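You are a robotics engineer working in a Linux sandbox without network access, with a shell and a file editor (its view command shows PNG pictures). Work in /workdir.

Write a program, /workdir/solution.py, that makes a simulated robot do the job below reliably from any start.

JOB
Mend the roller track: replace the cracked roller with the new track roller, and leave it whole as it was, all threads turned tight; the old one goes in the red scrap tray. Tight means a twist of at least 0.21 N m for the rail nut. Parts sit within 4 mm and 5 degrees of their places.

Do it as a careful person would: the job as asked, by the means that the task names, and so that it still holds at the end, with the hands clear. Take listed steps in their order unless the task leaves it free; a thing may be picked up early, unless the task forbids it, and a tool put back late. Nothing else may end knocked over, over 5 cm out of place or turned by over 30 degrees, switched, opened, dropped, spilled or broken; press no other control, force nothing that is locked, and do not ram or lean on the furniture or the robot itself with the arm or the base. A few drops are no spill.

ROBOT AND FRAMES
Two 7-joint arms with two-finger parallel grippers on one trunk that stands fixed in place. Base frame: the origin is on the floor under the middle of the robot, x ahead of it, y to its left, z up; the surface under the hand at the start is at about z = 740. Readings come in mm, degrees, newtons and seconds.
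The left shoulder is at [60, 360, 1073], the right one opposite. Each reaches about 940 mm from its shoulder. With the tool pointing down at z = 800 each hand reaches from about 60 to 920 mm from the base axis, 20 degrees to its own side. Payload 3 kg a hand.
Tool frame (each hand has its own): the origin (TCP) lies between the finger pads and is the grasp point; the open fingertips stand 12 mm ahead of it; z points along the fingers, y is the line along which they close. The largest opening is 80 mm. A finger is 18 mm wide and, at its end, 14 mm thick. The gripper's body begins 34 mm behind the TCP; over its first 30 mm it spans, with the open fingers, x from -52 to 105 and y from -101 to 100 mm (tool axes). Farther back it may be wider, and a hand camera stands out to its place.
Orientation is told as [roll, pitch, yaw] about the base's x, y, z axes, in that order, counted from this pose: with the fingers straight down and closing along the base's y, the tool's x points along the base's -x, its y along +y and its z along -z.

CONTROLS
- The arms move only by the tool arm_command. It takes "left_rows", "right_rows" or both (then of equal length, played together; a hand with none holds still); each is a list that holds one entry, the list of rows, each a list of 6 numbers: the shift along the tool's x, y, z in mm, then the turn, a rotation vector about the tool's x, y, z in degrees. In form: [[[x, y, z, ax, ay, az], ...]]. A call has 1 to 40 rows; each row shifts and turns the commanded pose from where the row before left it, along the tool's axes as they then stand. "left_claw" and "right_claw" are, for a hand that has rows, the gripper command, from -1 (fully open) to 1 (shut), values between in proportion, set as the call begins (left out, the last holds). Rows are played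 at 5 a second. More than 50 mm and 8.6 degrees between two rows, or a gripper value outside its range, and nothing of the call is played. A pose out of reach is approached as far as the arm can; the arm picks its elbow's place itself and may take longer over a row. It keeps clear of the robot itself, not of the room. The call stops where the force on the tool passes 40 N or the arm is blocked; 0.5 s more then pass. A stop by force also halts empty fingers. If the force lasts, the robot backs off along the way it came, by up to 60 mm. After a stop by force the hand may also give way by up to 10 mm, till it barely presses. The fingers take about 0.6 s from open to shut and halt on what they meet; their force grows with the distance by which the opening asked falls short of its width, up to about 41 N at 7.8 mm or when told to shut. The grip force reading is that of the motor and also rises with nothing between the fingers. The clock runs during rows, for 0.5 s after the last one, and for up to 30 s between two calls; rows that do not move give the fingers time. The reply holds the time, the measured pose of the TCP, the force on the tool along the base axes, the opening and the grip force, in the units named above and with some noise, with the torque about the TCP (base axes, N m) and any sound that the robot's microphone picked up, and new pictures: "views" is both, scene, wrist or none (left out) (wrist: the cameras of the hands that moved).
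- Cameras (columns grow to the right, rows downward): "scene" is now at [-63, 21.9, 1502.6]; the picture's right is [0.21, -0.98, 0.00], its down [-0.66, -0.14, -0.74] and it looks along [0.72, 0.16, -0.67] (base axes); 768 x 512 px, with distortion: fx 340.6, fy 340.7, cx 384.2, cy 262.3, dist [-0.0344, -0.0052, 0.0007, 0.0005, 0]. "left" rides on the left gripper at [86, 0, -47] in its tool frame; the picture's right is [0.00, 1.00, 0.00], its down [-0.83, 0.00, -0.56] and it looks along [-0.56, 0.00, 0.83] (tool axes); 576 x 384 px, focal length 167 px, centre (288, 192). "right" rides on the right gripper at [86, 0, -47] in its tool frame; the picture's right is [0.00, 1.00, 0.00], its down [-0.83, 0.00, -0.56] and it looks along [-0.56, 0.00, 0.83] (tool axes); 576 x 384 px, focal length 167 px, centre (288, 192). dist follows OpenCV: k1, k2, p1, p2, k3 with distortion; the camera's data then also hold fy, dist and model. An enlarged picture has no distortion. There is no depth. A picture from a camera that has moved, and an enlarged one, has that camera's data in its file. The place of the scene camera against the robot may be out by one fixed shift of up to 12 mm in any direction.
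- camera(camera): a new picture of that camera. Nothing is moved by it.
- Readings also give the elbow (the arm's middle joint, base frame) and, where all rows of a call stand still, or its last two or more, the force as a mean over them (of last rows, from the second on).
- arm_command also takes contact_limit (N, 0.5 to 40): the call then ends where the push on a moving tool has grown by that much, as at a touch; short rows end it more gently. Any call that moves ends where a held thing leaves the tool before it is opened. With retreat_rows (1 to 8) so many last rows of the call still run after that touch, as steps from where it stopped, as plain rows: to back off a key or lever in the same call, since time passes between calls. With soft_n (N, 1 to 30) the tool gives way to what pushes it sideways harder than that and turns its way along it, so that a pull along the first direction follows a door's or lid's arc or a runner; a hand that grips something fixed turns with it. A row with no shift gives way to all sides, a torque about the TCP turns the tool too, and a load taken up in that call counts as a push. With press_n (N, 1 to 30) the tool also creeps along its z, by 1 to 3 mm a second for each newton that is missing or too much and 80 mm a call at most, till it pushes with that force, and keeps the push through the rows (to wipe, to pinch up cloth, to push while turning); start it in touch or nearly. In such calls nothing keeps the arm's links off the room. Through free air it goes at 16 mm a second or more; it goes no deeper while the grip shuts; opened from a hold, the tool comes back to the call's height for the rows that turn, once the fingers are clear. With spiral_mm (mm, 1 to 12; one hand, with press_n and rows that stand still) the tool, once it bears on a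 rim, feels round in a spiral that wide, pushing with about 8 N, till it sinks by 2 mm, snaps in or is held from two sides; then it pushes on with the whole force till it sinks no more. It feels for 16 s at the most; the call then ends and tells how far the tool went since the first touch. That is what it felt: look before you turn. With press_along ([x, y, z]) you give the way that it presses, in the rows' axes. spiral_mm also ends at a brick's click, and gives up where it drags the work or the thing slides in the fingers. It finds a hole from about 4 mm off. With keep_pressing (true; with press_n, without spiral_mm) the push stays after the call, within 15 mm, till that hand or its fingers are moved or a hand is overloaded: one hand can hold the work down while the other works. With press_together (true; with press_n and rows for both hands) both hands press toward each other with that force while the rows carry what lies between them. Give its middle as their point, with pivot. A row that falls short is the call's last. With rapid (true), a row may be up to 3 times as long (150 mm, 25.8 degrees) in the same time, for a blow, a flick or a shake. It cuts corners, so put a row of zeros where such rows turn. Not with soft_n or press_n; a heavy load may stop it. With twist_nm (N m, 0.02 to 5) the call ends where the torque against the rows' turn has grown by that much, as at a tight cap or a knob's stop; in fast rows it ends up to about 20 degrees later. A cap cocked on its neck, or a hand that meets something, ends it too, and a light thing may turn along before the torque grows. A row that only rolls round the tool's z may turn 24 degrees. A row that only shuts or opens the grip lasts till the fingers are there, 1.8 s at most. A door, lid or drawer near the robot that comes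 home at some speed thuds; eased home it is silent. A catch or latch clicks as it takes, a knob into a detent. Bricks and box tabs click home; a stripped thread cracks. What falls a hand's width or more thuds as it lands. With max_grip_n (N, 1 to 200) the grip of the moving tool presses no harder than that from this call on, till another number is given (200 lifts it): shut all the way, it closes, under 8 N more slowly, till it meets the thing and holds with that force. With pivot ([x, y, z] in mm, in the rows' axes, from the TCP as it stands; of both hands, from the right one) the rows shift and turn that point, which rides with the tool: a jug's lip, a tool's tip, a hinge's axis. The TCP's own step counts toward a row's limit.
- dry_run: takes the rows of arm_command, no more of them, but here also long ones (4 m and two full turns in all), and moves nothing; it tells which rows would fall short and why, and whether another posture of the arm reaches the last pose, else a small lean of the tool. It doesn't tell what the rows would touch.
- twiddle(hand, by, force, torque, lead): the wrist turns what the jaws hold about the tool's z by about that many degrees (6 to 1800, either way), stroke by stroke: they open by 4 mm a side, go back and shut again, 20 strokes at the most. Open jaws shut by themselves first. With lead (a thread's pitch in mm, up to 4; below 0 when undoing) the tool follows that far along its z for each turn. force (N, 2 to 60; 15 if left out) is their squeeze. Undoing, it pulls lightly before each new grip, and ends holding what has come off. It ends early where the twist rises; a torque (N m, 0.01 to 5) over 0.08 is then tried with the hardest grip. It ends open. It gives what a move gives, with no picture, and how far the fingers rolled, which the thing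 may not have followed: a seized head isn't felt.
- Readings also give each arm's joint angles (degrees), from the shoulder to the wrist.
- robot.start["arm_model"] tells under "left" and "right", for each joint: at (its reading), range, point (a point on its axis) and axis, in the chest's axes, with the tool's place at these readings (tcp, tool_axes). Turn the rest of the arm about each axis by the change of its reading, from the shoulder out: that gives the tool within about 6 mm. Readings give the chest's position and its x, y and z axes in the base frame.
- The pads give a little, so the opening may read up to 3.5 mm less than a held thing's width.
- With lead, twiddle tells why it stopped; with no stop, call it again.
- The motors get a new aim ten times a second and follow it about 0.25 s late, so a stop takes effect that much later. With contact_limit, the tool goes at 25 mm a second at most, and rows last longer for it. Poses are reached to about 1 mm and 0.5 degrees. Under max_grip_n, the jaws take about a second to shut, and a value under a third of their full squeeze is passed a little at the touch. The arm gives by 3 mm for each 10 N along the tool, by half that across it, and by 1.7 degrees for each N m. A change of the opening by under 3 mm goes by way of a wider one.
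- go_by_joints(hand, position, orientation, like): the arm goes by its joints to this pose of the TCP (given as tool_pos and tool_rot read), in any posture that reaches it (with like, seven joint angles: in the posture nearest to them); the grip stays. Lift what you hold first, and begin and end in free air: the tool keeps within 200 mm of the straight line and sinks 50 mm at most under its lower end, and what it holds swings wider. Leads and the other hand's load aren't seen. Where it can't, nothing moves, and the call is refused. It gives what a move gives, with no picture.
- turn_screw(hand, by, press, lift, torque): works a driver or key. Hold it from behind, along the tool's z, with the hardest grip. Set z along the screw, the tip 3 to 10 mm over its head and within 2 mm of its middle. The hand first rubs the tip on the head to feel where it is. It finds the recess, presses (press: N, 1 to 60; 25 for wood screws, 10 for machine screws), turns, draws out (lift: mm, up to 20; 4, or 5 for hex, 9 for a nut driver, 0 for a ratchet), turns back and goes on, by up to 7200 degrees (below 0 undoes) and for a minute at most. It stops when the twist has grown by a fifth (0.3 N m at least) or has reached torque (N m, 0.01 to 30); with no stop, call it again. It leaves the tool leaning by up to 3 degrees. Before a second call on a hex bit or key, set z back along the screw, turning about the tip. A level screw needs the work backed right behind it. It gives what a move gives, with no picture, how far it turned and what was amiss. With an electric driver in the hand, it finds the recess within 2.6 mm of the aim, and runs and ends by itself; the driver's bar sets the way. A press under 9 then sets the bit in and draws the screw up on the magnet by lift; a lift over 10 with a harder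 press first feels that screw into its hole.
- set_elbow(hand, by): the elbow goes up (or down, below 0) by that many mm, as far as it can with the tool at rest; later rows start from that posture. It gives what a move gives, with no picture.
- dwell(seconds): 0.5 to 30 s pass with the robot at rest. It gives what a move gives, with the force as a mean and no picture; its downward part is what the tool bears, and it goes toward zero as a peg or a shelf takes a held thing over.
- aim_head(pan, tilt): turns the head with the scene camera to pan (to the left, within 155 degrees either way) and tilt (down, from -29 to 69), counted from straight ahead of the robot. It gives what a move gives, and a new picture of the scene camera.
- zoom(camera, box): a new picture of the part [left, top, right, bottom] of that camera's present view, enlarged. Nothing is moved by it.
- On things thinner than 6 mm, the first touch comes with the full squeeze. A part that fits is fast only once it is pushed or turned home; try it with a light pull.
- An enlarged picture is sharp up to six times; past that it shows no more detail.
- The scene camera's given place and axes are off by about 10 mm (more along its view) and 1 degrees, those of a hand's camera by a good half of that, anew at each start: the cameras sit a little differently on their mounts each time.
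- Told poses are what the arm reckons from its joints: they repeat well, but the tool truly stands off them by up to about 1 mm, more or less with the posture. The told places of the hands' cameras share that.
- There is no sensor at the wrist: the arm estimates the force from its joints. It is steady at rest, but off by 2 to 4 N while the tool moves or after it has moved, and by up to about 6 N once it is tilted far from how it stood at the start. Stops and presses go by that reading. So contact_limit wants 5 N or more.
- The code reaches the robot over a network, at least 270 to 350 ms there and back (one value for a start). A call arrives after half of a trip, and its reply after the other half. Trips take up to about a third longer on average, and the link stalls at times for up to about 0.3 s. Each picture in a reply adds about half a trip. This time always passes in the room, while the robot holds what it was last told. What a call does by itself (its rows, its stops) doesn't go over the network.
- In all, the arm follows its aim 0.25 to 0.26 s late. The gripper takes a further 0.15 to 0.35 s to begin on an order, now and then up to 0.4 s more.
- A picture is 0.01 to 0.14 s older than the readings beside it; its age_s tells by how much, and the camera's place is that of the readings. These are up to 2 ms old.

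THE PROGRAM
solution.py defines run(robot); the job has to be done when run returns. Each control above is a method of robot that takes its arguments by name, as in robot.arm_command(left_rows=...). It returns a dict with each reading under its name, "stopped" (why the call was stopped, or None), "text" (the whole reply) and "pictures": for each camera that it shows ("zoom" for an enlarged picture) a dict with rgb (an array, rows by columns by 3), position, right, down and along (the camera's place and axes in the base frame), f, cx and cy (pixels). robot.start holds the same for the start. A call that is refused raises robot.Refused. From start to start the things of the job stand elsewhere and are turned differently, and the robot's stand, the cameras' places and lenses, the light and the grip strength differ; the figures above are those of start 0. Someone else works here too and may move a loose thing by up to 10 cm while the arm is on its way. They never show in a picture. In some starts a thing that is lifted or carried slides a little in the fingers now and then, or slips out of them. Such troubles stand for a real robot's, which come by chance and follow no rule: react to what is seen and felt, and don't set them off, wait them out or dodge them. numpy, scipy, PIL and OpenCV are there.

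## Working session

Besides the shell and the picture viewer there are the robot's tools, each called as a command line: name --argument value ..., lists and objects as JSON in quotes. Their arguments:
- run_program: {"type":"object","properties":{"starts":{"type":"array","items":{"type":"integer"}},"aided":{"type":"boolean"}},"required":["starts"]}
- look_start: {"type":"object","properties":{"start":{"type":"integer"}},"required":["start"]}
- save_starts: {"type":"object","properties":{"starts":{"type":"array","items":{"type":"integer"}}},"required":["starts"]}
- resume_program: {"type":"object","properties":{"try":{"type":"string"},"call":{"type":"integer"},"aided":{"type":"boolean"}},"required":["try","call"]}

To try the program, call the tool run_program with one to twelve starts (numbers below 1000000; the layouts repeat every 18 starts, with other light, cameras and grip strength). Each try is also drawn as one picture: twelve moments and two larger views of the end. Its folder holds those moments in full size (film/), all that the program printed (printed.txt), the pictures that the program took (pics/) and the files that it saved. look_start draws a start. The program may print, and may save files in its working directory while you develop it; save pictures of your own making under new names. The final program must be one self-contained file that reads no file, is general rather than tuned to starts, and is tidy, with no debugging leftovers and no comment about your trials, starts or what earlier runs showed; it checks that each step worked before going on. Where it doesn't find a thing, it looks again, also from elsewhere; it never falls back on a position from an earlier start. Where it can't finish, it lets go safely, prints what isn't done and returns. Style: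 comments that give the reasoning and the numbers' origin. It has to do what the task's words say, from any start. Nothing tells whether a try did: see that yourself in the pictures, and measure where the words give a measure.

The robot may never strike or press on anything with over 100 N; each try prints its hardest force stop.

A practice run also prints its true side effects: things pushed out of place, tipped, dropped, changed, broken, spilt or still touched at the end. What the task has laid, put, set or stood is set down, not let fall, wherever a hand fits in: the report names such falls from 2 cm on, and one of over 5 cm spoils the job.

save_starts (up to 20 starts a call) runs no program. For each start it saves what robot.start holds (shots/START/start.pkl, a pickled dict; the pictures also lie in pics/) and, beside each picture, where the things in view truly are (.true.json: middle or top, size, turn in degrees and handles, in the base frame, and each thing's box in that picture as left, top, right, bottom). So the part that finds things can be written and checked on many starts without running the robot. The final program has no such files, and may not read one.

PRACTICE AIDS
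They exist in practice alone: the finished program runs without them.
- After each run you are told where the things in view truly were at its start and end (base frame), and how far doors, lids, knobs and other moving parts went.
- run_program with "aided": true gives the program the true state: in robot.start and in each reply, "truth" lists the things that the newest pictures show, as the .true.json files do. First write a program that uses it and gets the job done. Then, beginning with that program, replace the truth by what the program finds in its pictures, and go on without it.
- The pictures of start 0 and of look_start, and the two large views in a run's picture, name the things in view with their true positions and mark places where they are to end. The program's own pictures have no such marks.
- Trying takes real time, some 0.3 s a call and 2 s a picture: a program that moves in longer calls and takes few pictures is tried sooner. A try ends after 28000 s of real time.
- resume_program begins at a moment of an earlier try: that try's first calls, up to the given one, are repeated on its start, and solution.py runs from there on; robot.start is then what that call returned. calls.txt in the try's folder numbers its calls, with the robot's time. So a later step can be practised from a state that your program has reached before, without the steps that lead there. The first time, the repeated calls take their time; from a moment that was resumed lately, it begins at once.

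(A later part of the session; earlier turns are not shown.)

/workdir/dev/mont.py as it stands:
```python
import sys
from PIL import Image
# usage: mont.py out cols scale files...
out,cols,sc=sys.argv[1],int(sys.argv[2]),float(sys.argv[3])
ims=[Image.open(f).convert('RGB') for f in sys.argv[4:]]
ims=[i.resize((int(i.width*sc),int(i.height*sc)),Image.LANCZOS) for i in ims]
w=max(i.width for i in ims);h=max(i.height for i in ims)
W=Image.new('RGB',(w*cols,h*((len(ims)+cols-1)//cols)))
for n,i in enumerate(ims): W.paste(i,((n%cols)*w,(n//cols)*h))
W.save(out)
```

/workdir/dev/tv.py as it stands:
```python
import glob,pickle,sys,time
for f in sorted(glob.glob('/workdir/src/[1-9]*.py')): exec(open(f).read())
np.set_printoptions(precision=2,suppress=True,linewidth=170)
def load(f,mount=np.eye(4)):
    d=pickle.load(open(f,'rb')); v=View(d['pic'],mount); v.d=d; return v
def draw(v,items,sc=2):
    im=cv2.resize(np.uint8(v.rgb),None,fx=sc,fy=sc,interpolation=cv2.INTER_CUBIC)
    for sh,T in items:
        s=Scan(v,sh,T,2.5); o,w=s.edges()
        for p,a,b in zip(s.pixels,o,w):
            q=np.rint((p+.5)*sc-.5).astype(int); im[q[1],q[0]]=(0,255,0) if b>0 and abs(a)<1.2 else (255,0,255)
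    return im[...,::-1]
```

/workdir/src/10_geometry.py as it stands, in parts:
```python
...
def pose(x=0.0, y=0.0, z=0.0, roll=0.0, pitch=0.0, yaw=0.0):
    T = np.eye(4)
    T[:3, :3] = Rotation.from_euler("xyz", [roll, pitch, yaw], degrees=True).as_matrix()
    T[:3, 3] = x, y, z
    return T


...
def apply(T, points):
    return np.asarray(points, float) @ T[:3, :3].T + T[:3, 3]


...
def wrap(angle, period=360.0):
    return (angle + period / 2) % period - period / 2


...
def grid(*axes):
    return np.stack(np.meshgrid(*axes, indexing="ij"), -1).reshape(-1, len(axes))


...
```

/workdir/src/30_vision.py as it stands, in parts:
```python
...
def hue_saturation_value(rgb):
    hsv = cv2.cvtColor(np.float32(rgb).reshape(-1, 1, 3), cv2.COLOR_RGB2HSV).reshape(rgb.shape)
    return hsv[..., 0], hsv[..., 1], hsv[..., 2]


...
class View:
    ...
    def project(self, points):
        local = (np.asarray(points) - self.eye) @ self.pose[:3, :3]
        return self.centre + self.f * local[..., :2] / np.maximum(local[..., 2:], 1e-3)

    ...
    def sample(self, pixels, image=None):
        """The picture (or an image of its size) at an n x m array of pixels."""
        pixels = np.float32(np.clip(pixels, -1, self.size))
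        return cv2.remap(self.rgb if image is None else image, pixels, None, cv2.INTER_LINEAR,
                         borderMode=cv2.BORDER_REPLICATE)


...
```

```bash
cd /workdir && python3 dev/mont.py dev/v.png 2 1 runs/013_start{4,5,1,14}/s0.png; ls runs/002_start13 runs/003_start13 runs/005_start13 runs/013_start4
```

```text
runs/002_start13:
a1.pkl
a1.png
a1f.pkl
a1f.png
a1z.pkl
a1z.png
a2.pkl
a2.png
a3.pkl
a3.png
a4.pkl
a4.png
calls.txt
film
film.png
l1.pkl
l1.png
l2.pkl
l2.png
leaflet.pkl
leaflet.png
pics
printed.txt
solution.py
track.pkl
track.png

runs/003_start13:
calls.txt
film
film.png
n0.pkl
n0.png
n1.pkl
n1.png
n2.pkl
n2.png
pics
printed.txt
solution.py

runs/005_start13:
calls.txt
film
film.png
p0.pkl
p0.png
p1.pkl
p1.png
p2.pkl
p2.png
p3.pkl
p3.png
p4.pkl
p4.png
p5.pkl
p5.png
p6.pkl
p6.png
p7.pkl
p7.png
p8.pkl
p8.png
pics
printed.txt
solution.py

runs/013_start4:
c0.pkl
c0.png
c1.pkl
c1.png
c2.pkl
c2.png
c3.pkl
c3.png
c4.pkl
c4.png
calls.txt
film
film.png
pics
printed.txt
r0.pkl
r0.png
s0.pkl
s0.png
s1.pkl
s1.png
s2.pkl
s2.png
solution.py
```

View /workdir/dev/v.png

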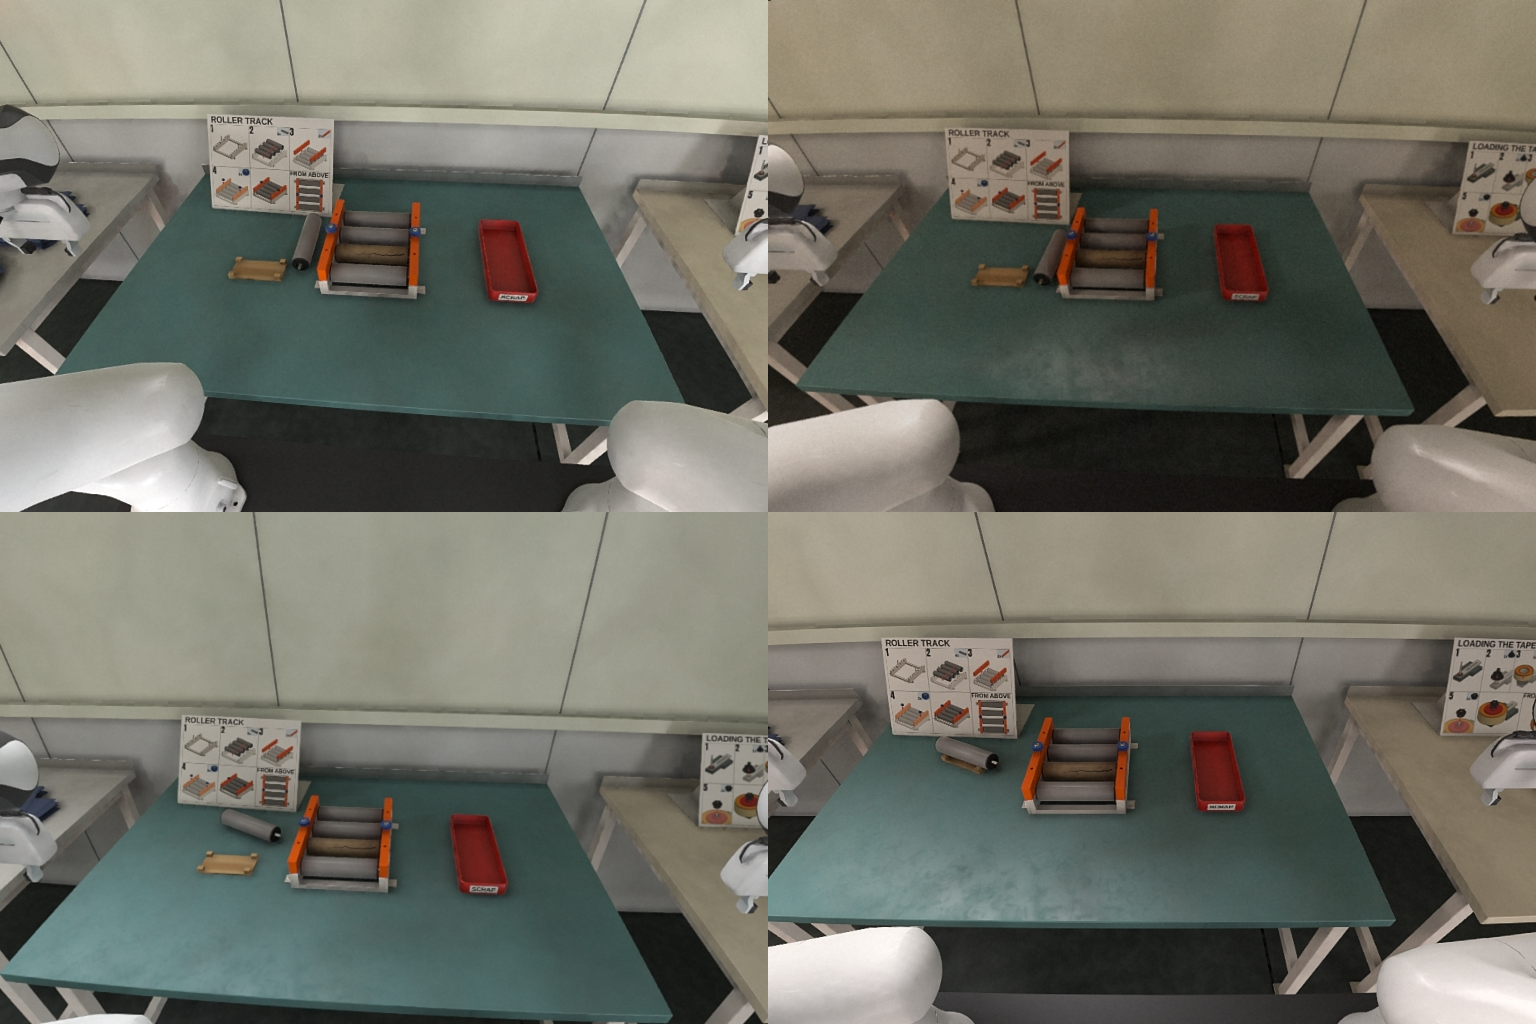

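```bash
cd /workdir && python3 dev/mont.py dev/v.png 3 1 runs/005_start13/p{0,1,2,3,4,5,6,7,8}.png; python3 dev/mont.py dev/w.png 3 1 runs/013_start5/{r0,c0,c1,c2,c3,c4}.png; cat dev/e4.py; ls runs/011_start1 runs/010_start13
```

```text
import time
def run(robot):
    b=Bot(robot); h='left'
    b.last=robot.dwell(seconds=0.5)
    b.go(h,[640,165,851.5],orient(0))
    o=b.call('twiddle',hand=h,by=-360,force=20,lead=-1.25)
    p,R=b.pose(h)
    b.path(h,[(p+[0,0,30],None),([430,165,880],orient(0)),([430,165,775],orient(0))])
    o=b.go(h,[430,165,745],orient(0),contact_limit=5,step=2); extra(o)
    b.grip(h,46)
    b.go(h,[430,165,800],orient(0))
    b.snap(h,'p0',[228,170,348,250])
    b.path(h,[([430,165,880],orient(0)),([640,165,880],orient(0))])
    b.go(h,[640,165,820],orient(0),contact_limit=8)
    b.grip(h,0,max_grip_n=200,n=5)
    b.snap(h,'p1')
    b.go(h,[640,165,890],orient(0),contact_limit=15)
    b.call('dwell',seconds=1); b.show(h)
    b.snap(h,'p2')
    tr(b,['guide rail'],h)
    b.path(h,[([400,260,890],orient(0)),([400,260,785],orient(0))])
    o=b.go(h,[400,260,760],orient(0),contact_limit=5,step=2); extra(o)
    b.grip(h,46)
    b.path(h,[([400,260,880],orient(0))])
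    b.snap(h,'p3'); tr(b,['guide rail'],h)
    b.path(h,[([640,165,880],orient(0))])
    b.snap(h,'p4')
    b.snap(h,'p5',[228,100,348,180])
    b.path(h,[([603,200,880],orient(90))])
    b.snap(h,'p6')
    b.snap(h,'p7',[228,130,348,210])
    b.path(h,[([603,120,880],orient(-90))])
    b.snap(h,'p8',[228,110,348,190])
runs/010_start13:
calls.txt
film
film.png
pics
printed.txt
solution.py

runs/011_start1:
calls.txt
film
film.png
p0.pkl
p0.png
p1.pkl
p1.png
p2.pkl
p2.png
p3.pkl
p3.png
p4.pkl
p4.png
p5.pkl
p5.png
pics
printed.txt
solution.py
```

View /workdir/dev/v.png

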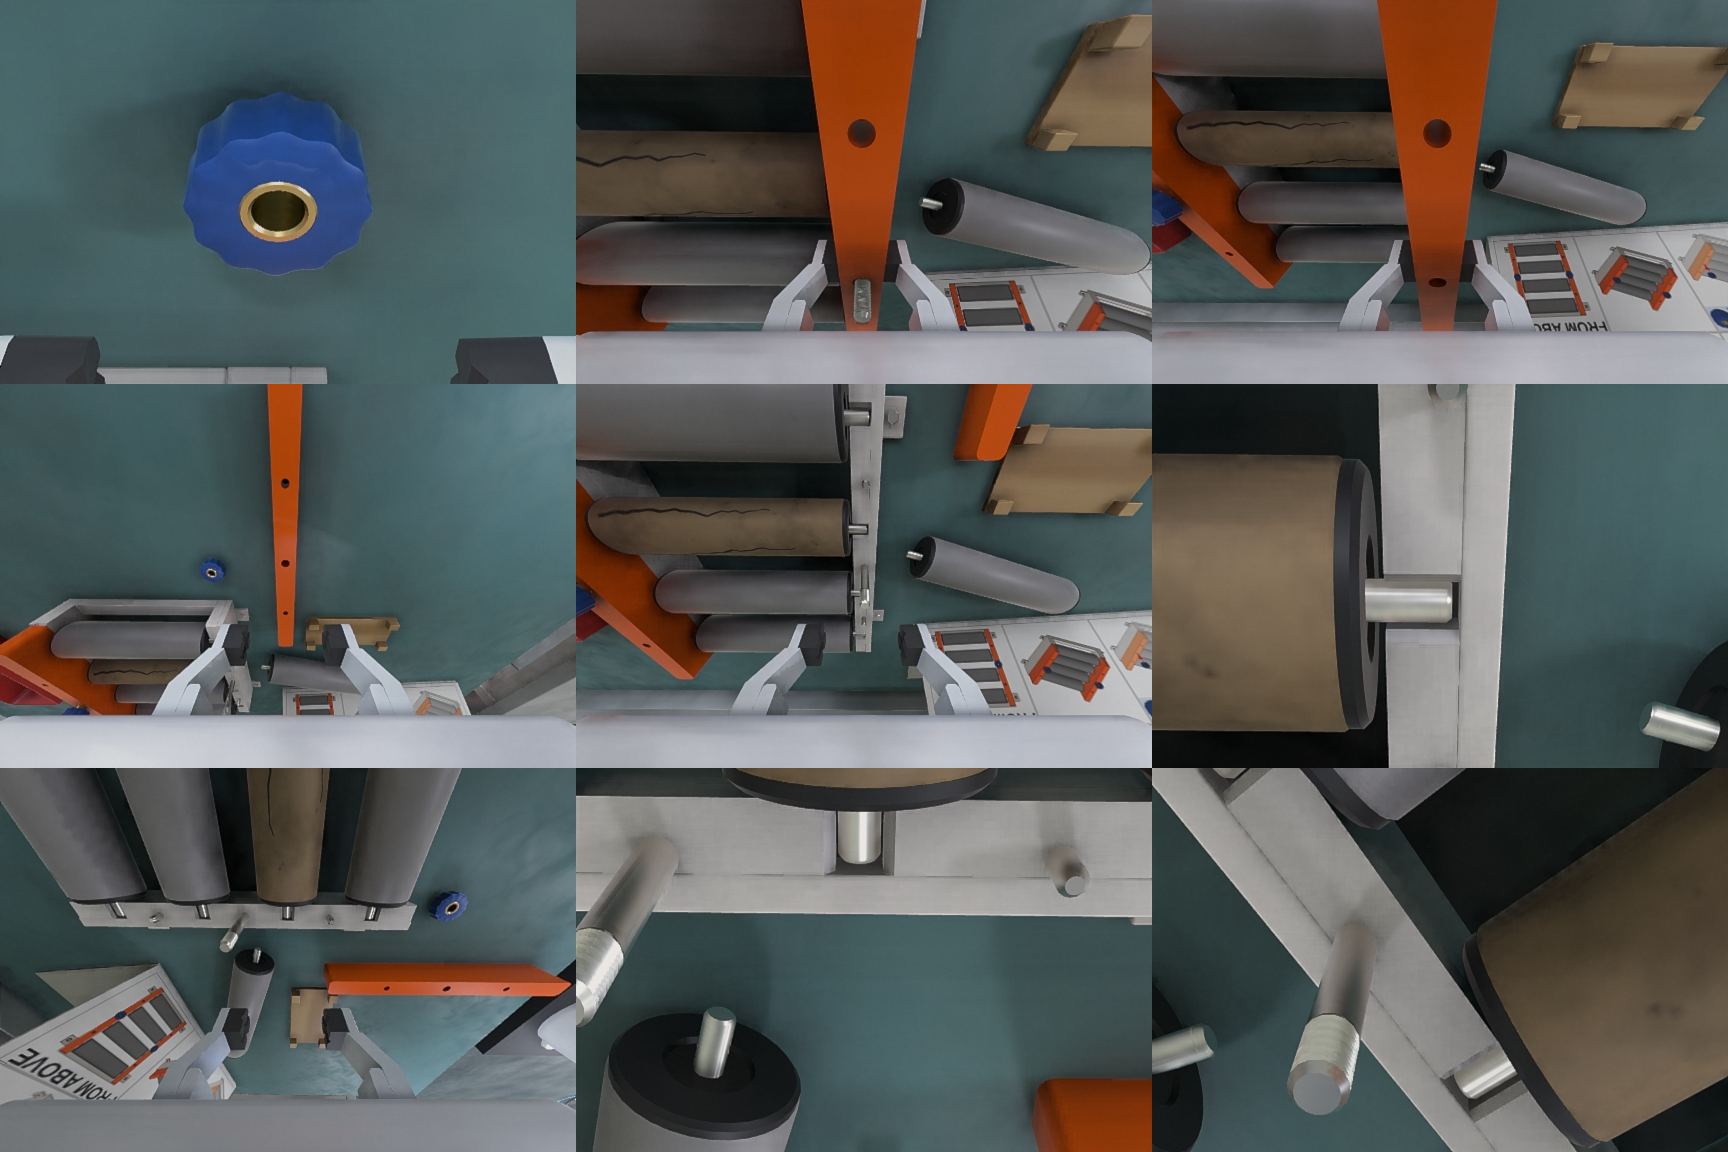

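View /workdir/dev/w.png

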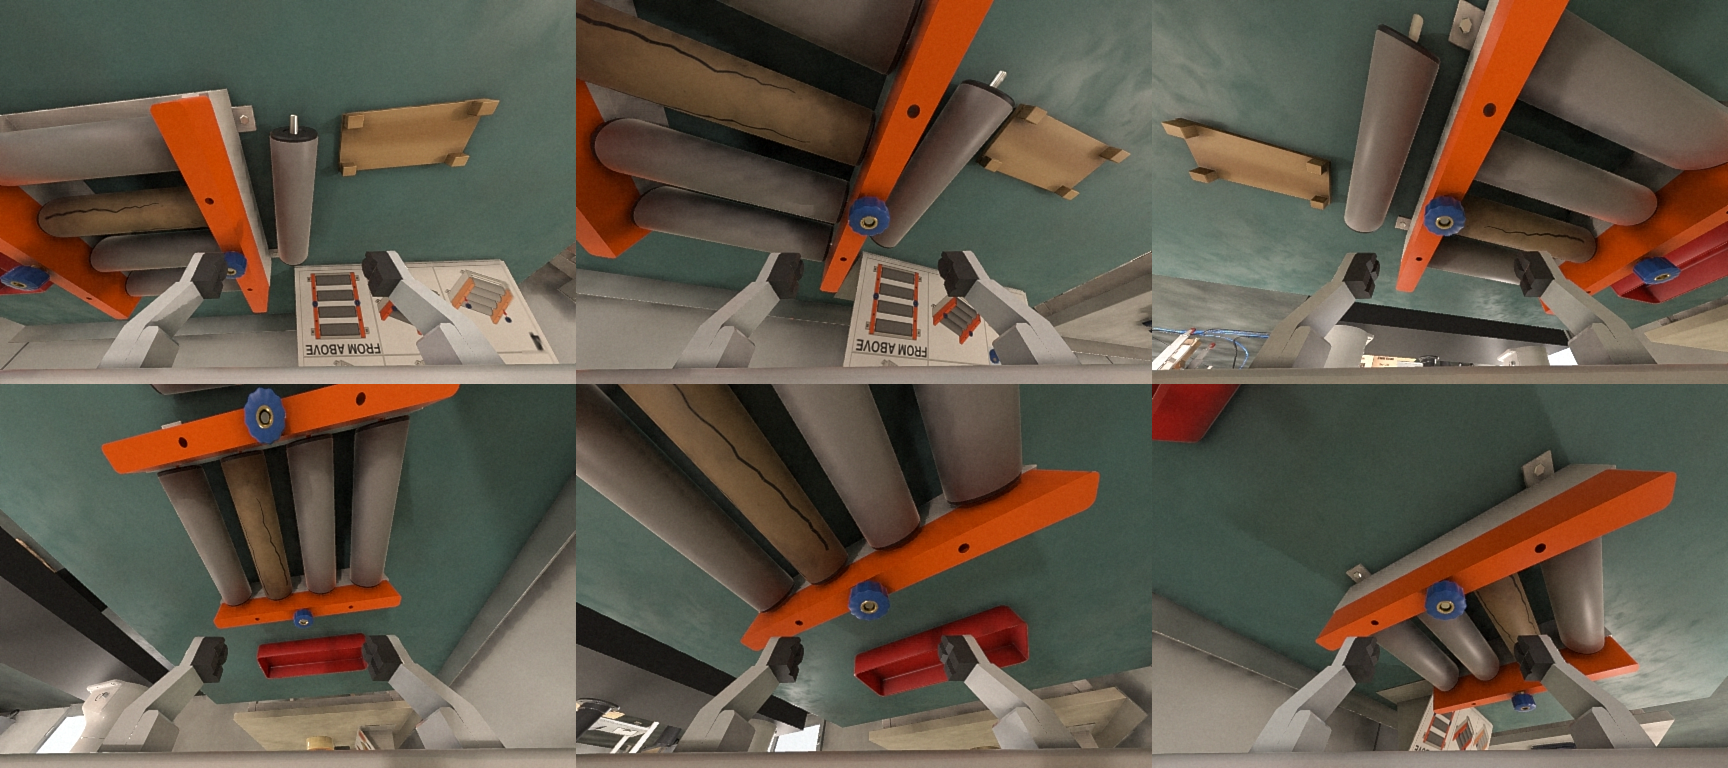

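```bash
cd /workdir && cat > dev/t4.py <<'EOF'
exec(open('/workdir/dev/tv.py').read())
cal=pickle.load(open('dev/cal.pkl','rb'))
def col(v,T,L=70,r=12):
    P=apply(T,grid(np.linspace(-L,L,15),[-r,0,r],[0]))
    return np.median(v.sample(v.project(P)[None])[0],0)
def hs(c): 
    h,s,val=hue_saturation_value(np.float32(c)[None]); return '%3d/%.2f/%3d'%(h[0],s[0],val[0])
for d,(M,Ms,poses,T0) in cal.items():
    t=[t for t in load(d+'/s0.pkl').d['truth'] if t['name']=='track roller' and t['centre'][2]<780][0]; N=pose(*t['centre'],yaw=t['yaw'])
    for a,b,m in (('s1','s2',Ms),('c2','r0',M)):
        v=load(f'{d}/{a}.pkl',m); w=load(f'{d}/{b}.pkl',m)
        C=[col(v,T0@pose(x,0,45,yaw=90)@pose(z=10),50,8) for x in(-112.5,-37.5,37.5,112.5)]
        g=np.mean([C[0],C[2],C[3]],0); g=g.mean()/g
        print(d[14:].ljust(3),a,g,*[hs(c*g) for c in C],'new',hs(col(w,N)*g),'table',hs(col(w,N@pose(0,-70*np.sign(N[0,1]),0))*g))
for d in list(cal)[:3]:
    for n in ['r0','c0','c1','c2','c3','c4']:
        l=load(f'{d}/{n}.pkl').d['last']; p=l['left_tool_pos']; az=np.degrees(np.arctan2(p[1]-360,p[0]-60))
        print(round(wrap(l['left_tool_rot'][2]-az+45)-45-l['left_joint angles'][6],1),end=' ')
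s=pickle.load(open('shots/0/start.pkl','rb')); print(s.keys()); print(s['arm_model']['left'] if isinstance(s['arm_model']['left'],list) else {k:v for k,v in s['arm_model']['left'].items()})
for i in range(18):
    s=pickle.load(open(f'shots/{i}/start.pkl','rb')); print(s['left_tool_pos'],s['right_tool_pos'],s['chest position'],s['head pan, tilt'],s['left_joint angles'][0:3:2])
EOF
python3 dev/t4.py; cat dev/e8.py dev/e9.py dev/e10.py dev/e6.py
```

```text
0   s1 [1.03 1.   0.97] 212/0.02/151  35/0.37/135  15/0.02/119  61/0.01/109 new 212/0.03/151 table 190/0.26/156
0   c2 [0.96 1.01 1.03] 272/0.02/100  33/0.31/ 93 126/0.02/ 94  18/0.01/ 89 new 201/0.05/109 table 185/0.35/ 94
1   s1 [0.97 1.   1.04] 180/0.02/113  33/0.37/ 61  15/0.03/ 61 323/0.01/ 60 new 179/0.15/ 70 table 180/0.26/120
1   c2 [0.95 1.   1.06] 200/0.01/ 98  38/0.34/ 92  66/0.00/ 93   0/0.01/ 94 new 217/0.02/109 table 184/0.31/ 97
10  s1 [0.96 1.   1.05] 206/0.02/144  33/0.35/130   5/0.01/123  44/0.01/123 new 206/0.03/132 table 174/0.13/110
10  c2 [0.93 0.99 1.09]  67/0.01/104  36/0.33/103 214/0.00/114 264/0.01/118 new 216/0.05/122 table 186/0.33/105
12  s1 [1.01 1.01 0.99] 204/0.02/164  33/0.36/150   2/0.01/140  38/0.02/130 new 224/0.02/134 table  76/0.29/ 96
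12  c2 [1.   1.02 0.98] 220/0.01/ 87  34/0.32/ 83  84/0.00/ 89  19/0.01/ 87 new 196/0.01/ 91 table 181/0.30/ 77
14  s1 [0.93 1.01 1.07] 204/0.03/151  34/0.34/132  25/0.02/120  23/0.01/116 new 203/0.04/135 table 177/0.25/102
14  c2 [0.88 1.02 1.13] 200/0.02/ 89  34/0.32/ 82  47/0.01/ 84 357/0.01/ 86 new 215/0.02/100 table 185/0.30/ 90
15  s1 [0.93 1.01 1.07] 221/0.03/156  33/0.35/139  60/0.01/135  31/0.02/133 new 215/0.05/166 table 180/0.29/113
15  c2 [0.92 1.01 1.08]  52/0.02/107  34/0.35/108 149/0.00/116 248/0.02/120 new 216/0.04/129 table 185/0.32/111
2   s1 [0.91 1.   1.11] 186/0.01/192  37/0.34/173 344/0.01/167  28/0.01/166 new 206/0.03/190 table  73/0.28/ 98
2   c2 [0.91 0.99 1.13]  49/0.03/101  36/0.36/103 272/0.01/113 219/0.02/118 new 221/0.05/122 table 183/0.30/ 99
4   s1 [0.95 1.   1.06] 220/0.02/153  34/0.35/144  34/0.01/139  45/0.01/140 new  20/0.09/128 table 174/0.26/109
4   c2 [0.91 1.   1.11]  26/0.03/101  34/0.34/101 201/0.01/109 208/0.02/115 new 348/0.01/103 table 182/0.28/ 86
5   s1 [0.89 1.01 1.14] 167/0.02/117  35/0.37/107  19/0.02/102 290/0.01/103 new  11/0.13/ 87 table  29/0.76/ 64
5   c2 [0.88 1.   1.16]  41/0.02/ 90  34/0.36/ 90 334/0.00/ 97 209/0.02/101 new 354/0.05/ 96 table  22/0.84/151
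7   s1 [0.95 1.   1.05] 125/0.01/165  35/0.34/155 333/0.01/154 263/0.00/154 new 225/0.03/165 table 169/0.25/117
7   c2 [0.9  1.01 1.12]  69/0.01/101  36/0.35/102 277/0.01/113 174/0.01/116 new 206/0.02/102 table 183/0.32/ 90
5.3 11.8 -2.8 0.5 -1.2 12.1 4.5 12.9 -0.0 2.5 0.6 7.2 -4.7 5.4 -9.1 -4.4 -7.1 6.9 dict_keys(['stopped', 'text', 'clock', 'left_tool_pos', 'left_tool_rot', 'left_contact_force', 'left_wrist_torque', 'left_width', 'left_finger_force', 'left_joint angles', 'left_elbow', 'right_tool_pos', 'right_tool_rot', 'right_contact_force', 'right_wrist_torque', 'right_width', 'right_finger_force', 'right_joint angles', 'right_elbow', 'chest position', 'chest axes', 'head pan, tilt', 'pictures', 'arm_model'])
{'at': [-1.34, -22.53, 4.96, 138.9, 2.17, 63.64, 2.22], 'range': [[-164.0, 164.0], [-99.0, 99.0], [-164.0, 164.0], [6.0, 174.0], [-164.0, 164.0], [-33.0, 179.0], [-209.0, 119.0]], 'point': [[60.0, 360.0, 0.0], [60.0, 360.0, 0.0], [-61.0, 357.2, 291.9], [15.0, 351.8, 323.4], [395.2, 333.5, 226.3], [395.2, 333.5, 226.3], [483.0, 329.9, 119.2]], 'axis': [[0.0, 0.0, -1.0], [-0.0233, 0.9997, 0.0], [0.383, 0.0089, -0.9237], [0.0566, 0.9978, 0.0331], [-0.8948, 0.036, 0.4451], [0.0398, 0.9992, -0.0008], [0.0013, 0.0008, 1.0]], 'slides': [False, False, False, False, False, False, False], 'tcp': [482.8, 329.8, 19.2], 'tool_axes': [[-1.0, 0.0011, 0.0013], [0.0011, 1.0, -0.0008], [-0.0013, -0.0008, -1.0]]}
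[482.9, 329.9, 1092.2] [568.7, -159.2, 1097.5] [0.0, -0.3, 1072.9] [12.2, 42.4] [-1.3, 5.0]
[472.7, 322.4, 1046.4] [547.2, -185.4, 1099.2] [-0.1, -0.2, 1073.1] [2.6, 30.3] [2.7, 2.4]
[468.7, 408.0, 1092.0] [574.7, -131.4, 1031.3] [0.1, -0.2, 1072.9] [10.2, 45.2] [-6.2, -0.4]
[587.1, 341.7, 1082.3] [529.8, -165.4, 1046.6] [0.0, -0.1, 1073.1] [13.2, 45.3] [2.4, -0.4]
[576.8, 345.2, 1096.1] [595.3, -213.4, 1047.3] [0.1, -0.1, 1072.9] [4.6, 45.3] [1.9, -0.2]
[545.5, 360.6, 1111.4] [636.1, -143.1, 1029.3] [0.1, 0.1, 1073.0] [2.2, 43.3] [0.0, -0.1]
[490.4, 301.0, 1132.4] [538.3, -132.6, 1033.4] [-0.2, 0.0, 1073.1] [11.6, 46.8] [2.9, 4.3]
[569.5, 370.2, 1031.0] [483.0, -184.9, 1130.9] [-0.2, 0.1, 1073.0] [4.6, 43.2] [-1.1, -0.1]
[511.8, 438.0, 1048.2] [408.2, -42.2, 1053.2] [-0.0, -0.1, 1072.9] [4.9, 42.1] [-10.8, 1.0]
[476.9, 461.3, 1073.3] [483.3, -39.7, 1041.5] [-0.1, 0.0, 1073.0] [10.7, 43.0] [-12.9, -0.7]
[465.7, 346.9, 1093.7] [669.1, -124.3, 1041.7] [0.1, 0.0, 1072.9] [13.1, 46.2] [1.6, 0.3]
[506.6, 349.2, 1064.6] [620.9, -114.5, 1064.7] [0.1, -0.0, 1073.0] [12.7, 47.6] [1.1, 0.3]
[483.3, 335.1, 1128.3] [632.1, -165.0, 1057.8] [-0.1, 0.1, 1073.1] [5.5, 42.4] [1.7, 1.4]
[618.7, 207.7, 1103.1] [571.2, -233.5, 1075.3] [-0.1, -0.1, 1073.0] [0.9, 45.9] [9.7, 5.7]
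[419.2, 348.5, 1131.7] [407.3, -49.3, 1090.8] [-0.1, -0.0, 1072.9] [0.3, 43.7] [1.8, 0.0]
[459.2, 338.9, 1109.3] [569.9, -131.3, 1071.4] [0.0, -0.1, 1072.9] [5.4, 45.8] [1.9, 0.9]
[447.0, 268.3, 1117.0] [668.3, -178.5, 1095.2] [-0.0, 0.0, 1073.0] [1.5, 43.1] [5.3, 7.0]
[583.4, 319.0, 1031.0] [639.1, -168.2, 1131.7] [0.2, -0.1, 1073.0] [13.2, 46.4] [3.6, 0.9]
def run(robot):
    b=Bot(robot); h='left'; b.quiet=True
    R=orient(0)
    b.go(h,[400.6,259.4,880],R)
    b.go(h,[400.6,259.4,770],R)
    b.grip(h,0)
    b.path(h,[([400.6,259.4,890],R),([640,165,890],R),([640,165,882],R)])
    for dx,dy,dw in [(0,0,0),(0,.8,0),(0,-.8,0),(1.5,0,0),(-2.5,0,0),(0,4,0),(0,0,1),(0,0,2)]:
        R=orient(dw)
        b.go(h,[640+dx,165+dy,882],R)
        b.go(h,[640+dx,165+dy,815],R,contact_limit=10,step=4); b.show(h,str((dx,dy,dw)),True)
        if b.pose(h)[0][2]>822:
            if (dx,dy)==(0,4): b.play(h,[[0]*6]*5,press_n=10,spiral_mm=5)
            else: b.play(h,[[0]*6]*15,press_n=8,soft_n=3)
            b.show(h,'   press',True)
        p=b.pose(h)[0]; b.go(h,[p[0],p[1],882],None,step=10)
    tr(b,['guide rail'],h)
def run(robot):
    b=Bot(robot); h='left'; b.quiet=True
    R=orient(0)
    b.go(h,[400.6,259.4,880],R)
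    b.go(h,[400.6,259.4,770],R)
    b.grip(h,0)
    b.path(h,[([400.6,259.4,890],R),([640,165,890],R),([640,165,884],R)])
    def sh(t):
        o=b.last; print(t,'[%d]'%o['clock'],np.round(np.array(o['left_tool_pos'])-[640,165,820],1),o['left_tool_rot'],(o['stopped'] or '')[30:50],end='|')
    for dx,dy,dw in [(0,-1,0),(1.5,0,0),(-2,0,1),(0,2,-1),(1,1,2),(-1,-1,-2),(0,0,0),(0.5,-.5,.5)]:
        R=orient(dw); print((dx,dy,dw),end=' ')
        b.go(h,[640+dx,165+dy,884],R)
        b.go(h,[640+dx,165+dy,815],R,contact_limit=7,step=3); sh('')
        for k in range(5):
            z=b.pose(h)[0][2]
            if z<822: break
            if z>845: b.play(h,[[0]*6]*3,press_n=8,spiral_mm=4 if z>868 else 2); sh('S')
            else:
                b.play(h,[[0,0,0,0,0,a] for a in [.4]*7+[-.4]*14+[.4]*7],press_n=6); sh('Y')
        print()
        b.grip(h,30); b.go(h,[640,165,820],orient(0)); b.grip(h,0)
        b.go(h,[640,165,884],None,step=10)
    tr(b,['guide rail'],h)
def undo(b,h,x,y,park):
    b.path(h,[([x,y,890],orient(0))],claw=0)
    j7=b.last[h+'_joint angles'][6]
    spin(b,h,(j7+189) if h=='left' else (99-j7))
    b.go(h,[x,y,843],None,step=20); b.show(h,'at nut',True); print(b.last[h+'_joint angles'])
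    for i in range(9):
        yaw=b.last[h+'_tool_rot'][2]
        spin(b,h,-288,-1,pre=2,claw=1,max_grip_n=200 if i==0 else 25); b.show(h,'spun',i in(0,7,8))
        if i==8: break
        spin(b,h,288,0,pre=2,claw=0)
    o=b.go(h,[x,y,880],None,contact_limit=10); b.show(h,'lift',True)
    tr(b,['rail nut'],h)
    b.path(h,[([x,y,890],None),([*park,890],orient(0)),([*park,765],None)])
    b.go(h,[*park,745],None,contact_limit=6,step=3); b.show(h,'park',True); b.grip(h,46)
    b.go(h,[*park,890])
def rail(b,h,x,y,park):
    b.path(h,[([x,y,890],orient(0)),([x,y,850],None)]); b.go(h,[x,y,820]); b.grip(h,0,max_grip_n=200)
    b.go(h,[x,y,895],step=10); b.show(h,'rail up',True); tr(b,['guide rail'],h)
    b.path(h,[([*park,895],None),([*park,780],None)])
    b.go(h,[*park,760],None,contact_limit=6,step=3); b.show(h,'park',True); b.grip(h,46)
    b.go(h,[*park,890])
def run(robot):
    b=Bot(robot); h='left'; b.quiet=True
    undo(b,h,790,35,(590,100))
    undo(b,h,790,265,(590,220))
    rail(b,h,790,35,(620,-70))
    rail(b,h,790,265,(520,340))
    b.path(h,[([752.5,150,890],orient(-90))],claw=1-60/40)
    b.snap(h,'p0')
    b.go(h,[752.5,150,820]); b.snap(h,'p1')
    b.go(h,[752.5,150,787],contact_limit=8); b.show(h,'at roller',True); b.snap(h,'p2')
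    b.grip(h,0); b.show(h,'grip',True); b.snap(h,'p3')
    b.go(h,[752.5,150,890],step=10); b.show(h,'up',True);b.snap(h,'p4'); tr(b,['cracked roller'],h)
    b.snap('scene','p5',[250,180,460,380])
def run(robot):
    b=Bot(robot); h='left'
    b.last=robot.dwell(seconds=0.5)
    def step(d):
        o=b.call('arm_command',left_rows=[[[0,0,0,0,0,d]]+[[0]*6]*5])
        print(d,o['left_tool_rot'][2],o['left_wrist_torque'][2],o['left_width'],[l for l in o['text'].split('\n') if not l.startswith(('clock','left','right_','chest','head'))],end=' | ')
    b.grip(h,40,n=1); step(0); step(5); step(-5)
    b.grip(h,0,max_grip_n=200); step(0)
    for i in range(12): step(-3)
    tr(b,['rail nut'],h)
    o=b.call('twiddle',hand=h,by=180,force=20,torque=0.35,lead=1.25); b.show(h); extra(o)
    tr(b,['rail nut'],h)
    b.grip(h,0,max_grip_n=200); step(0)
    for j in range(5):
        for i in range(6): step(2)
        tr(b,['rail nut'],h)
```

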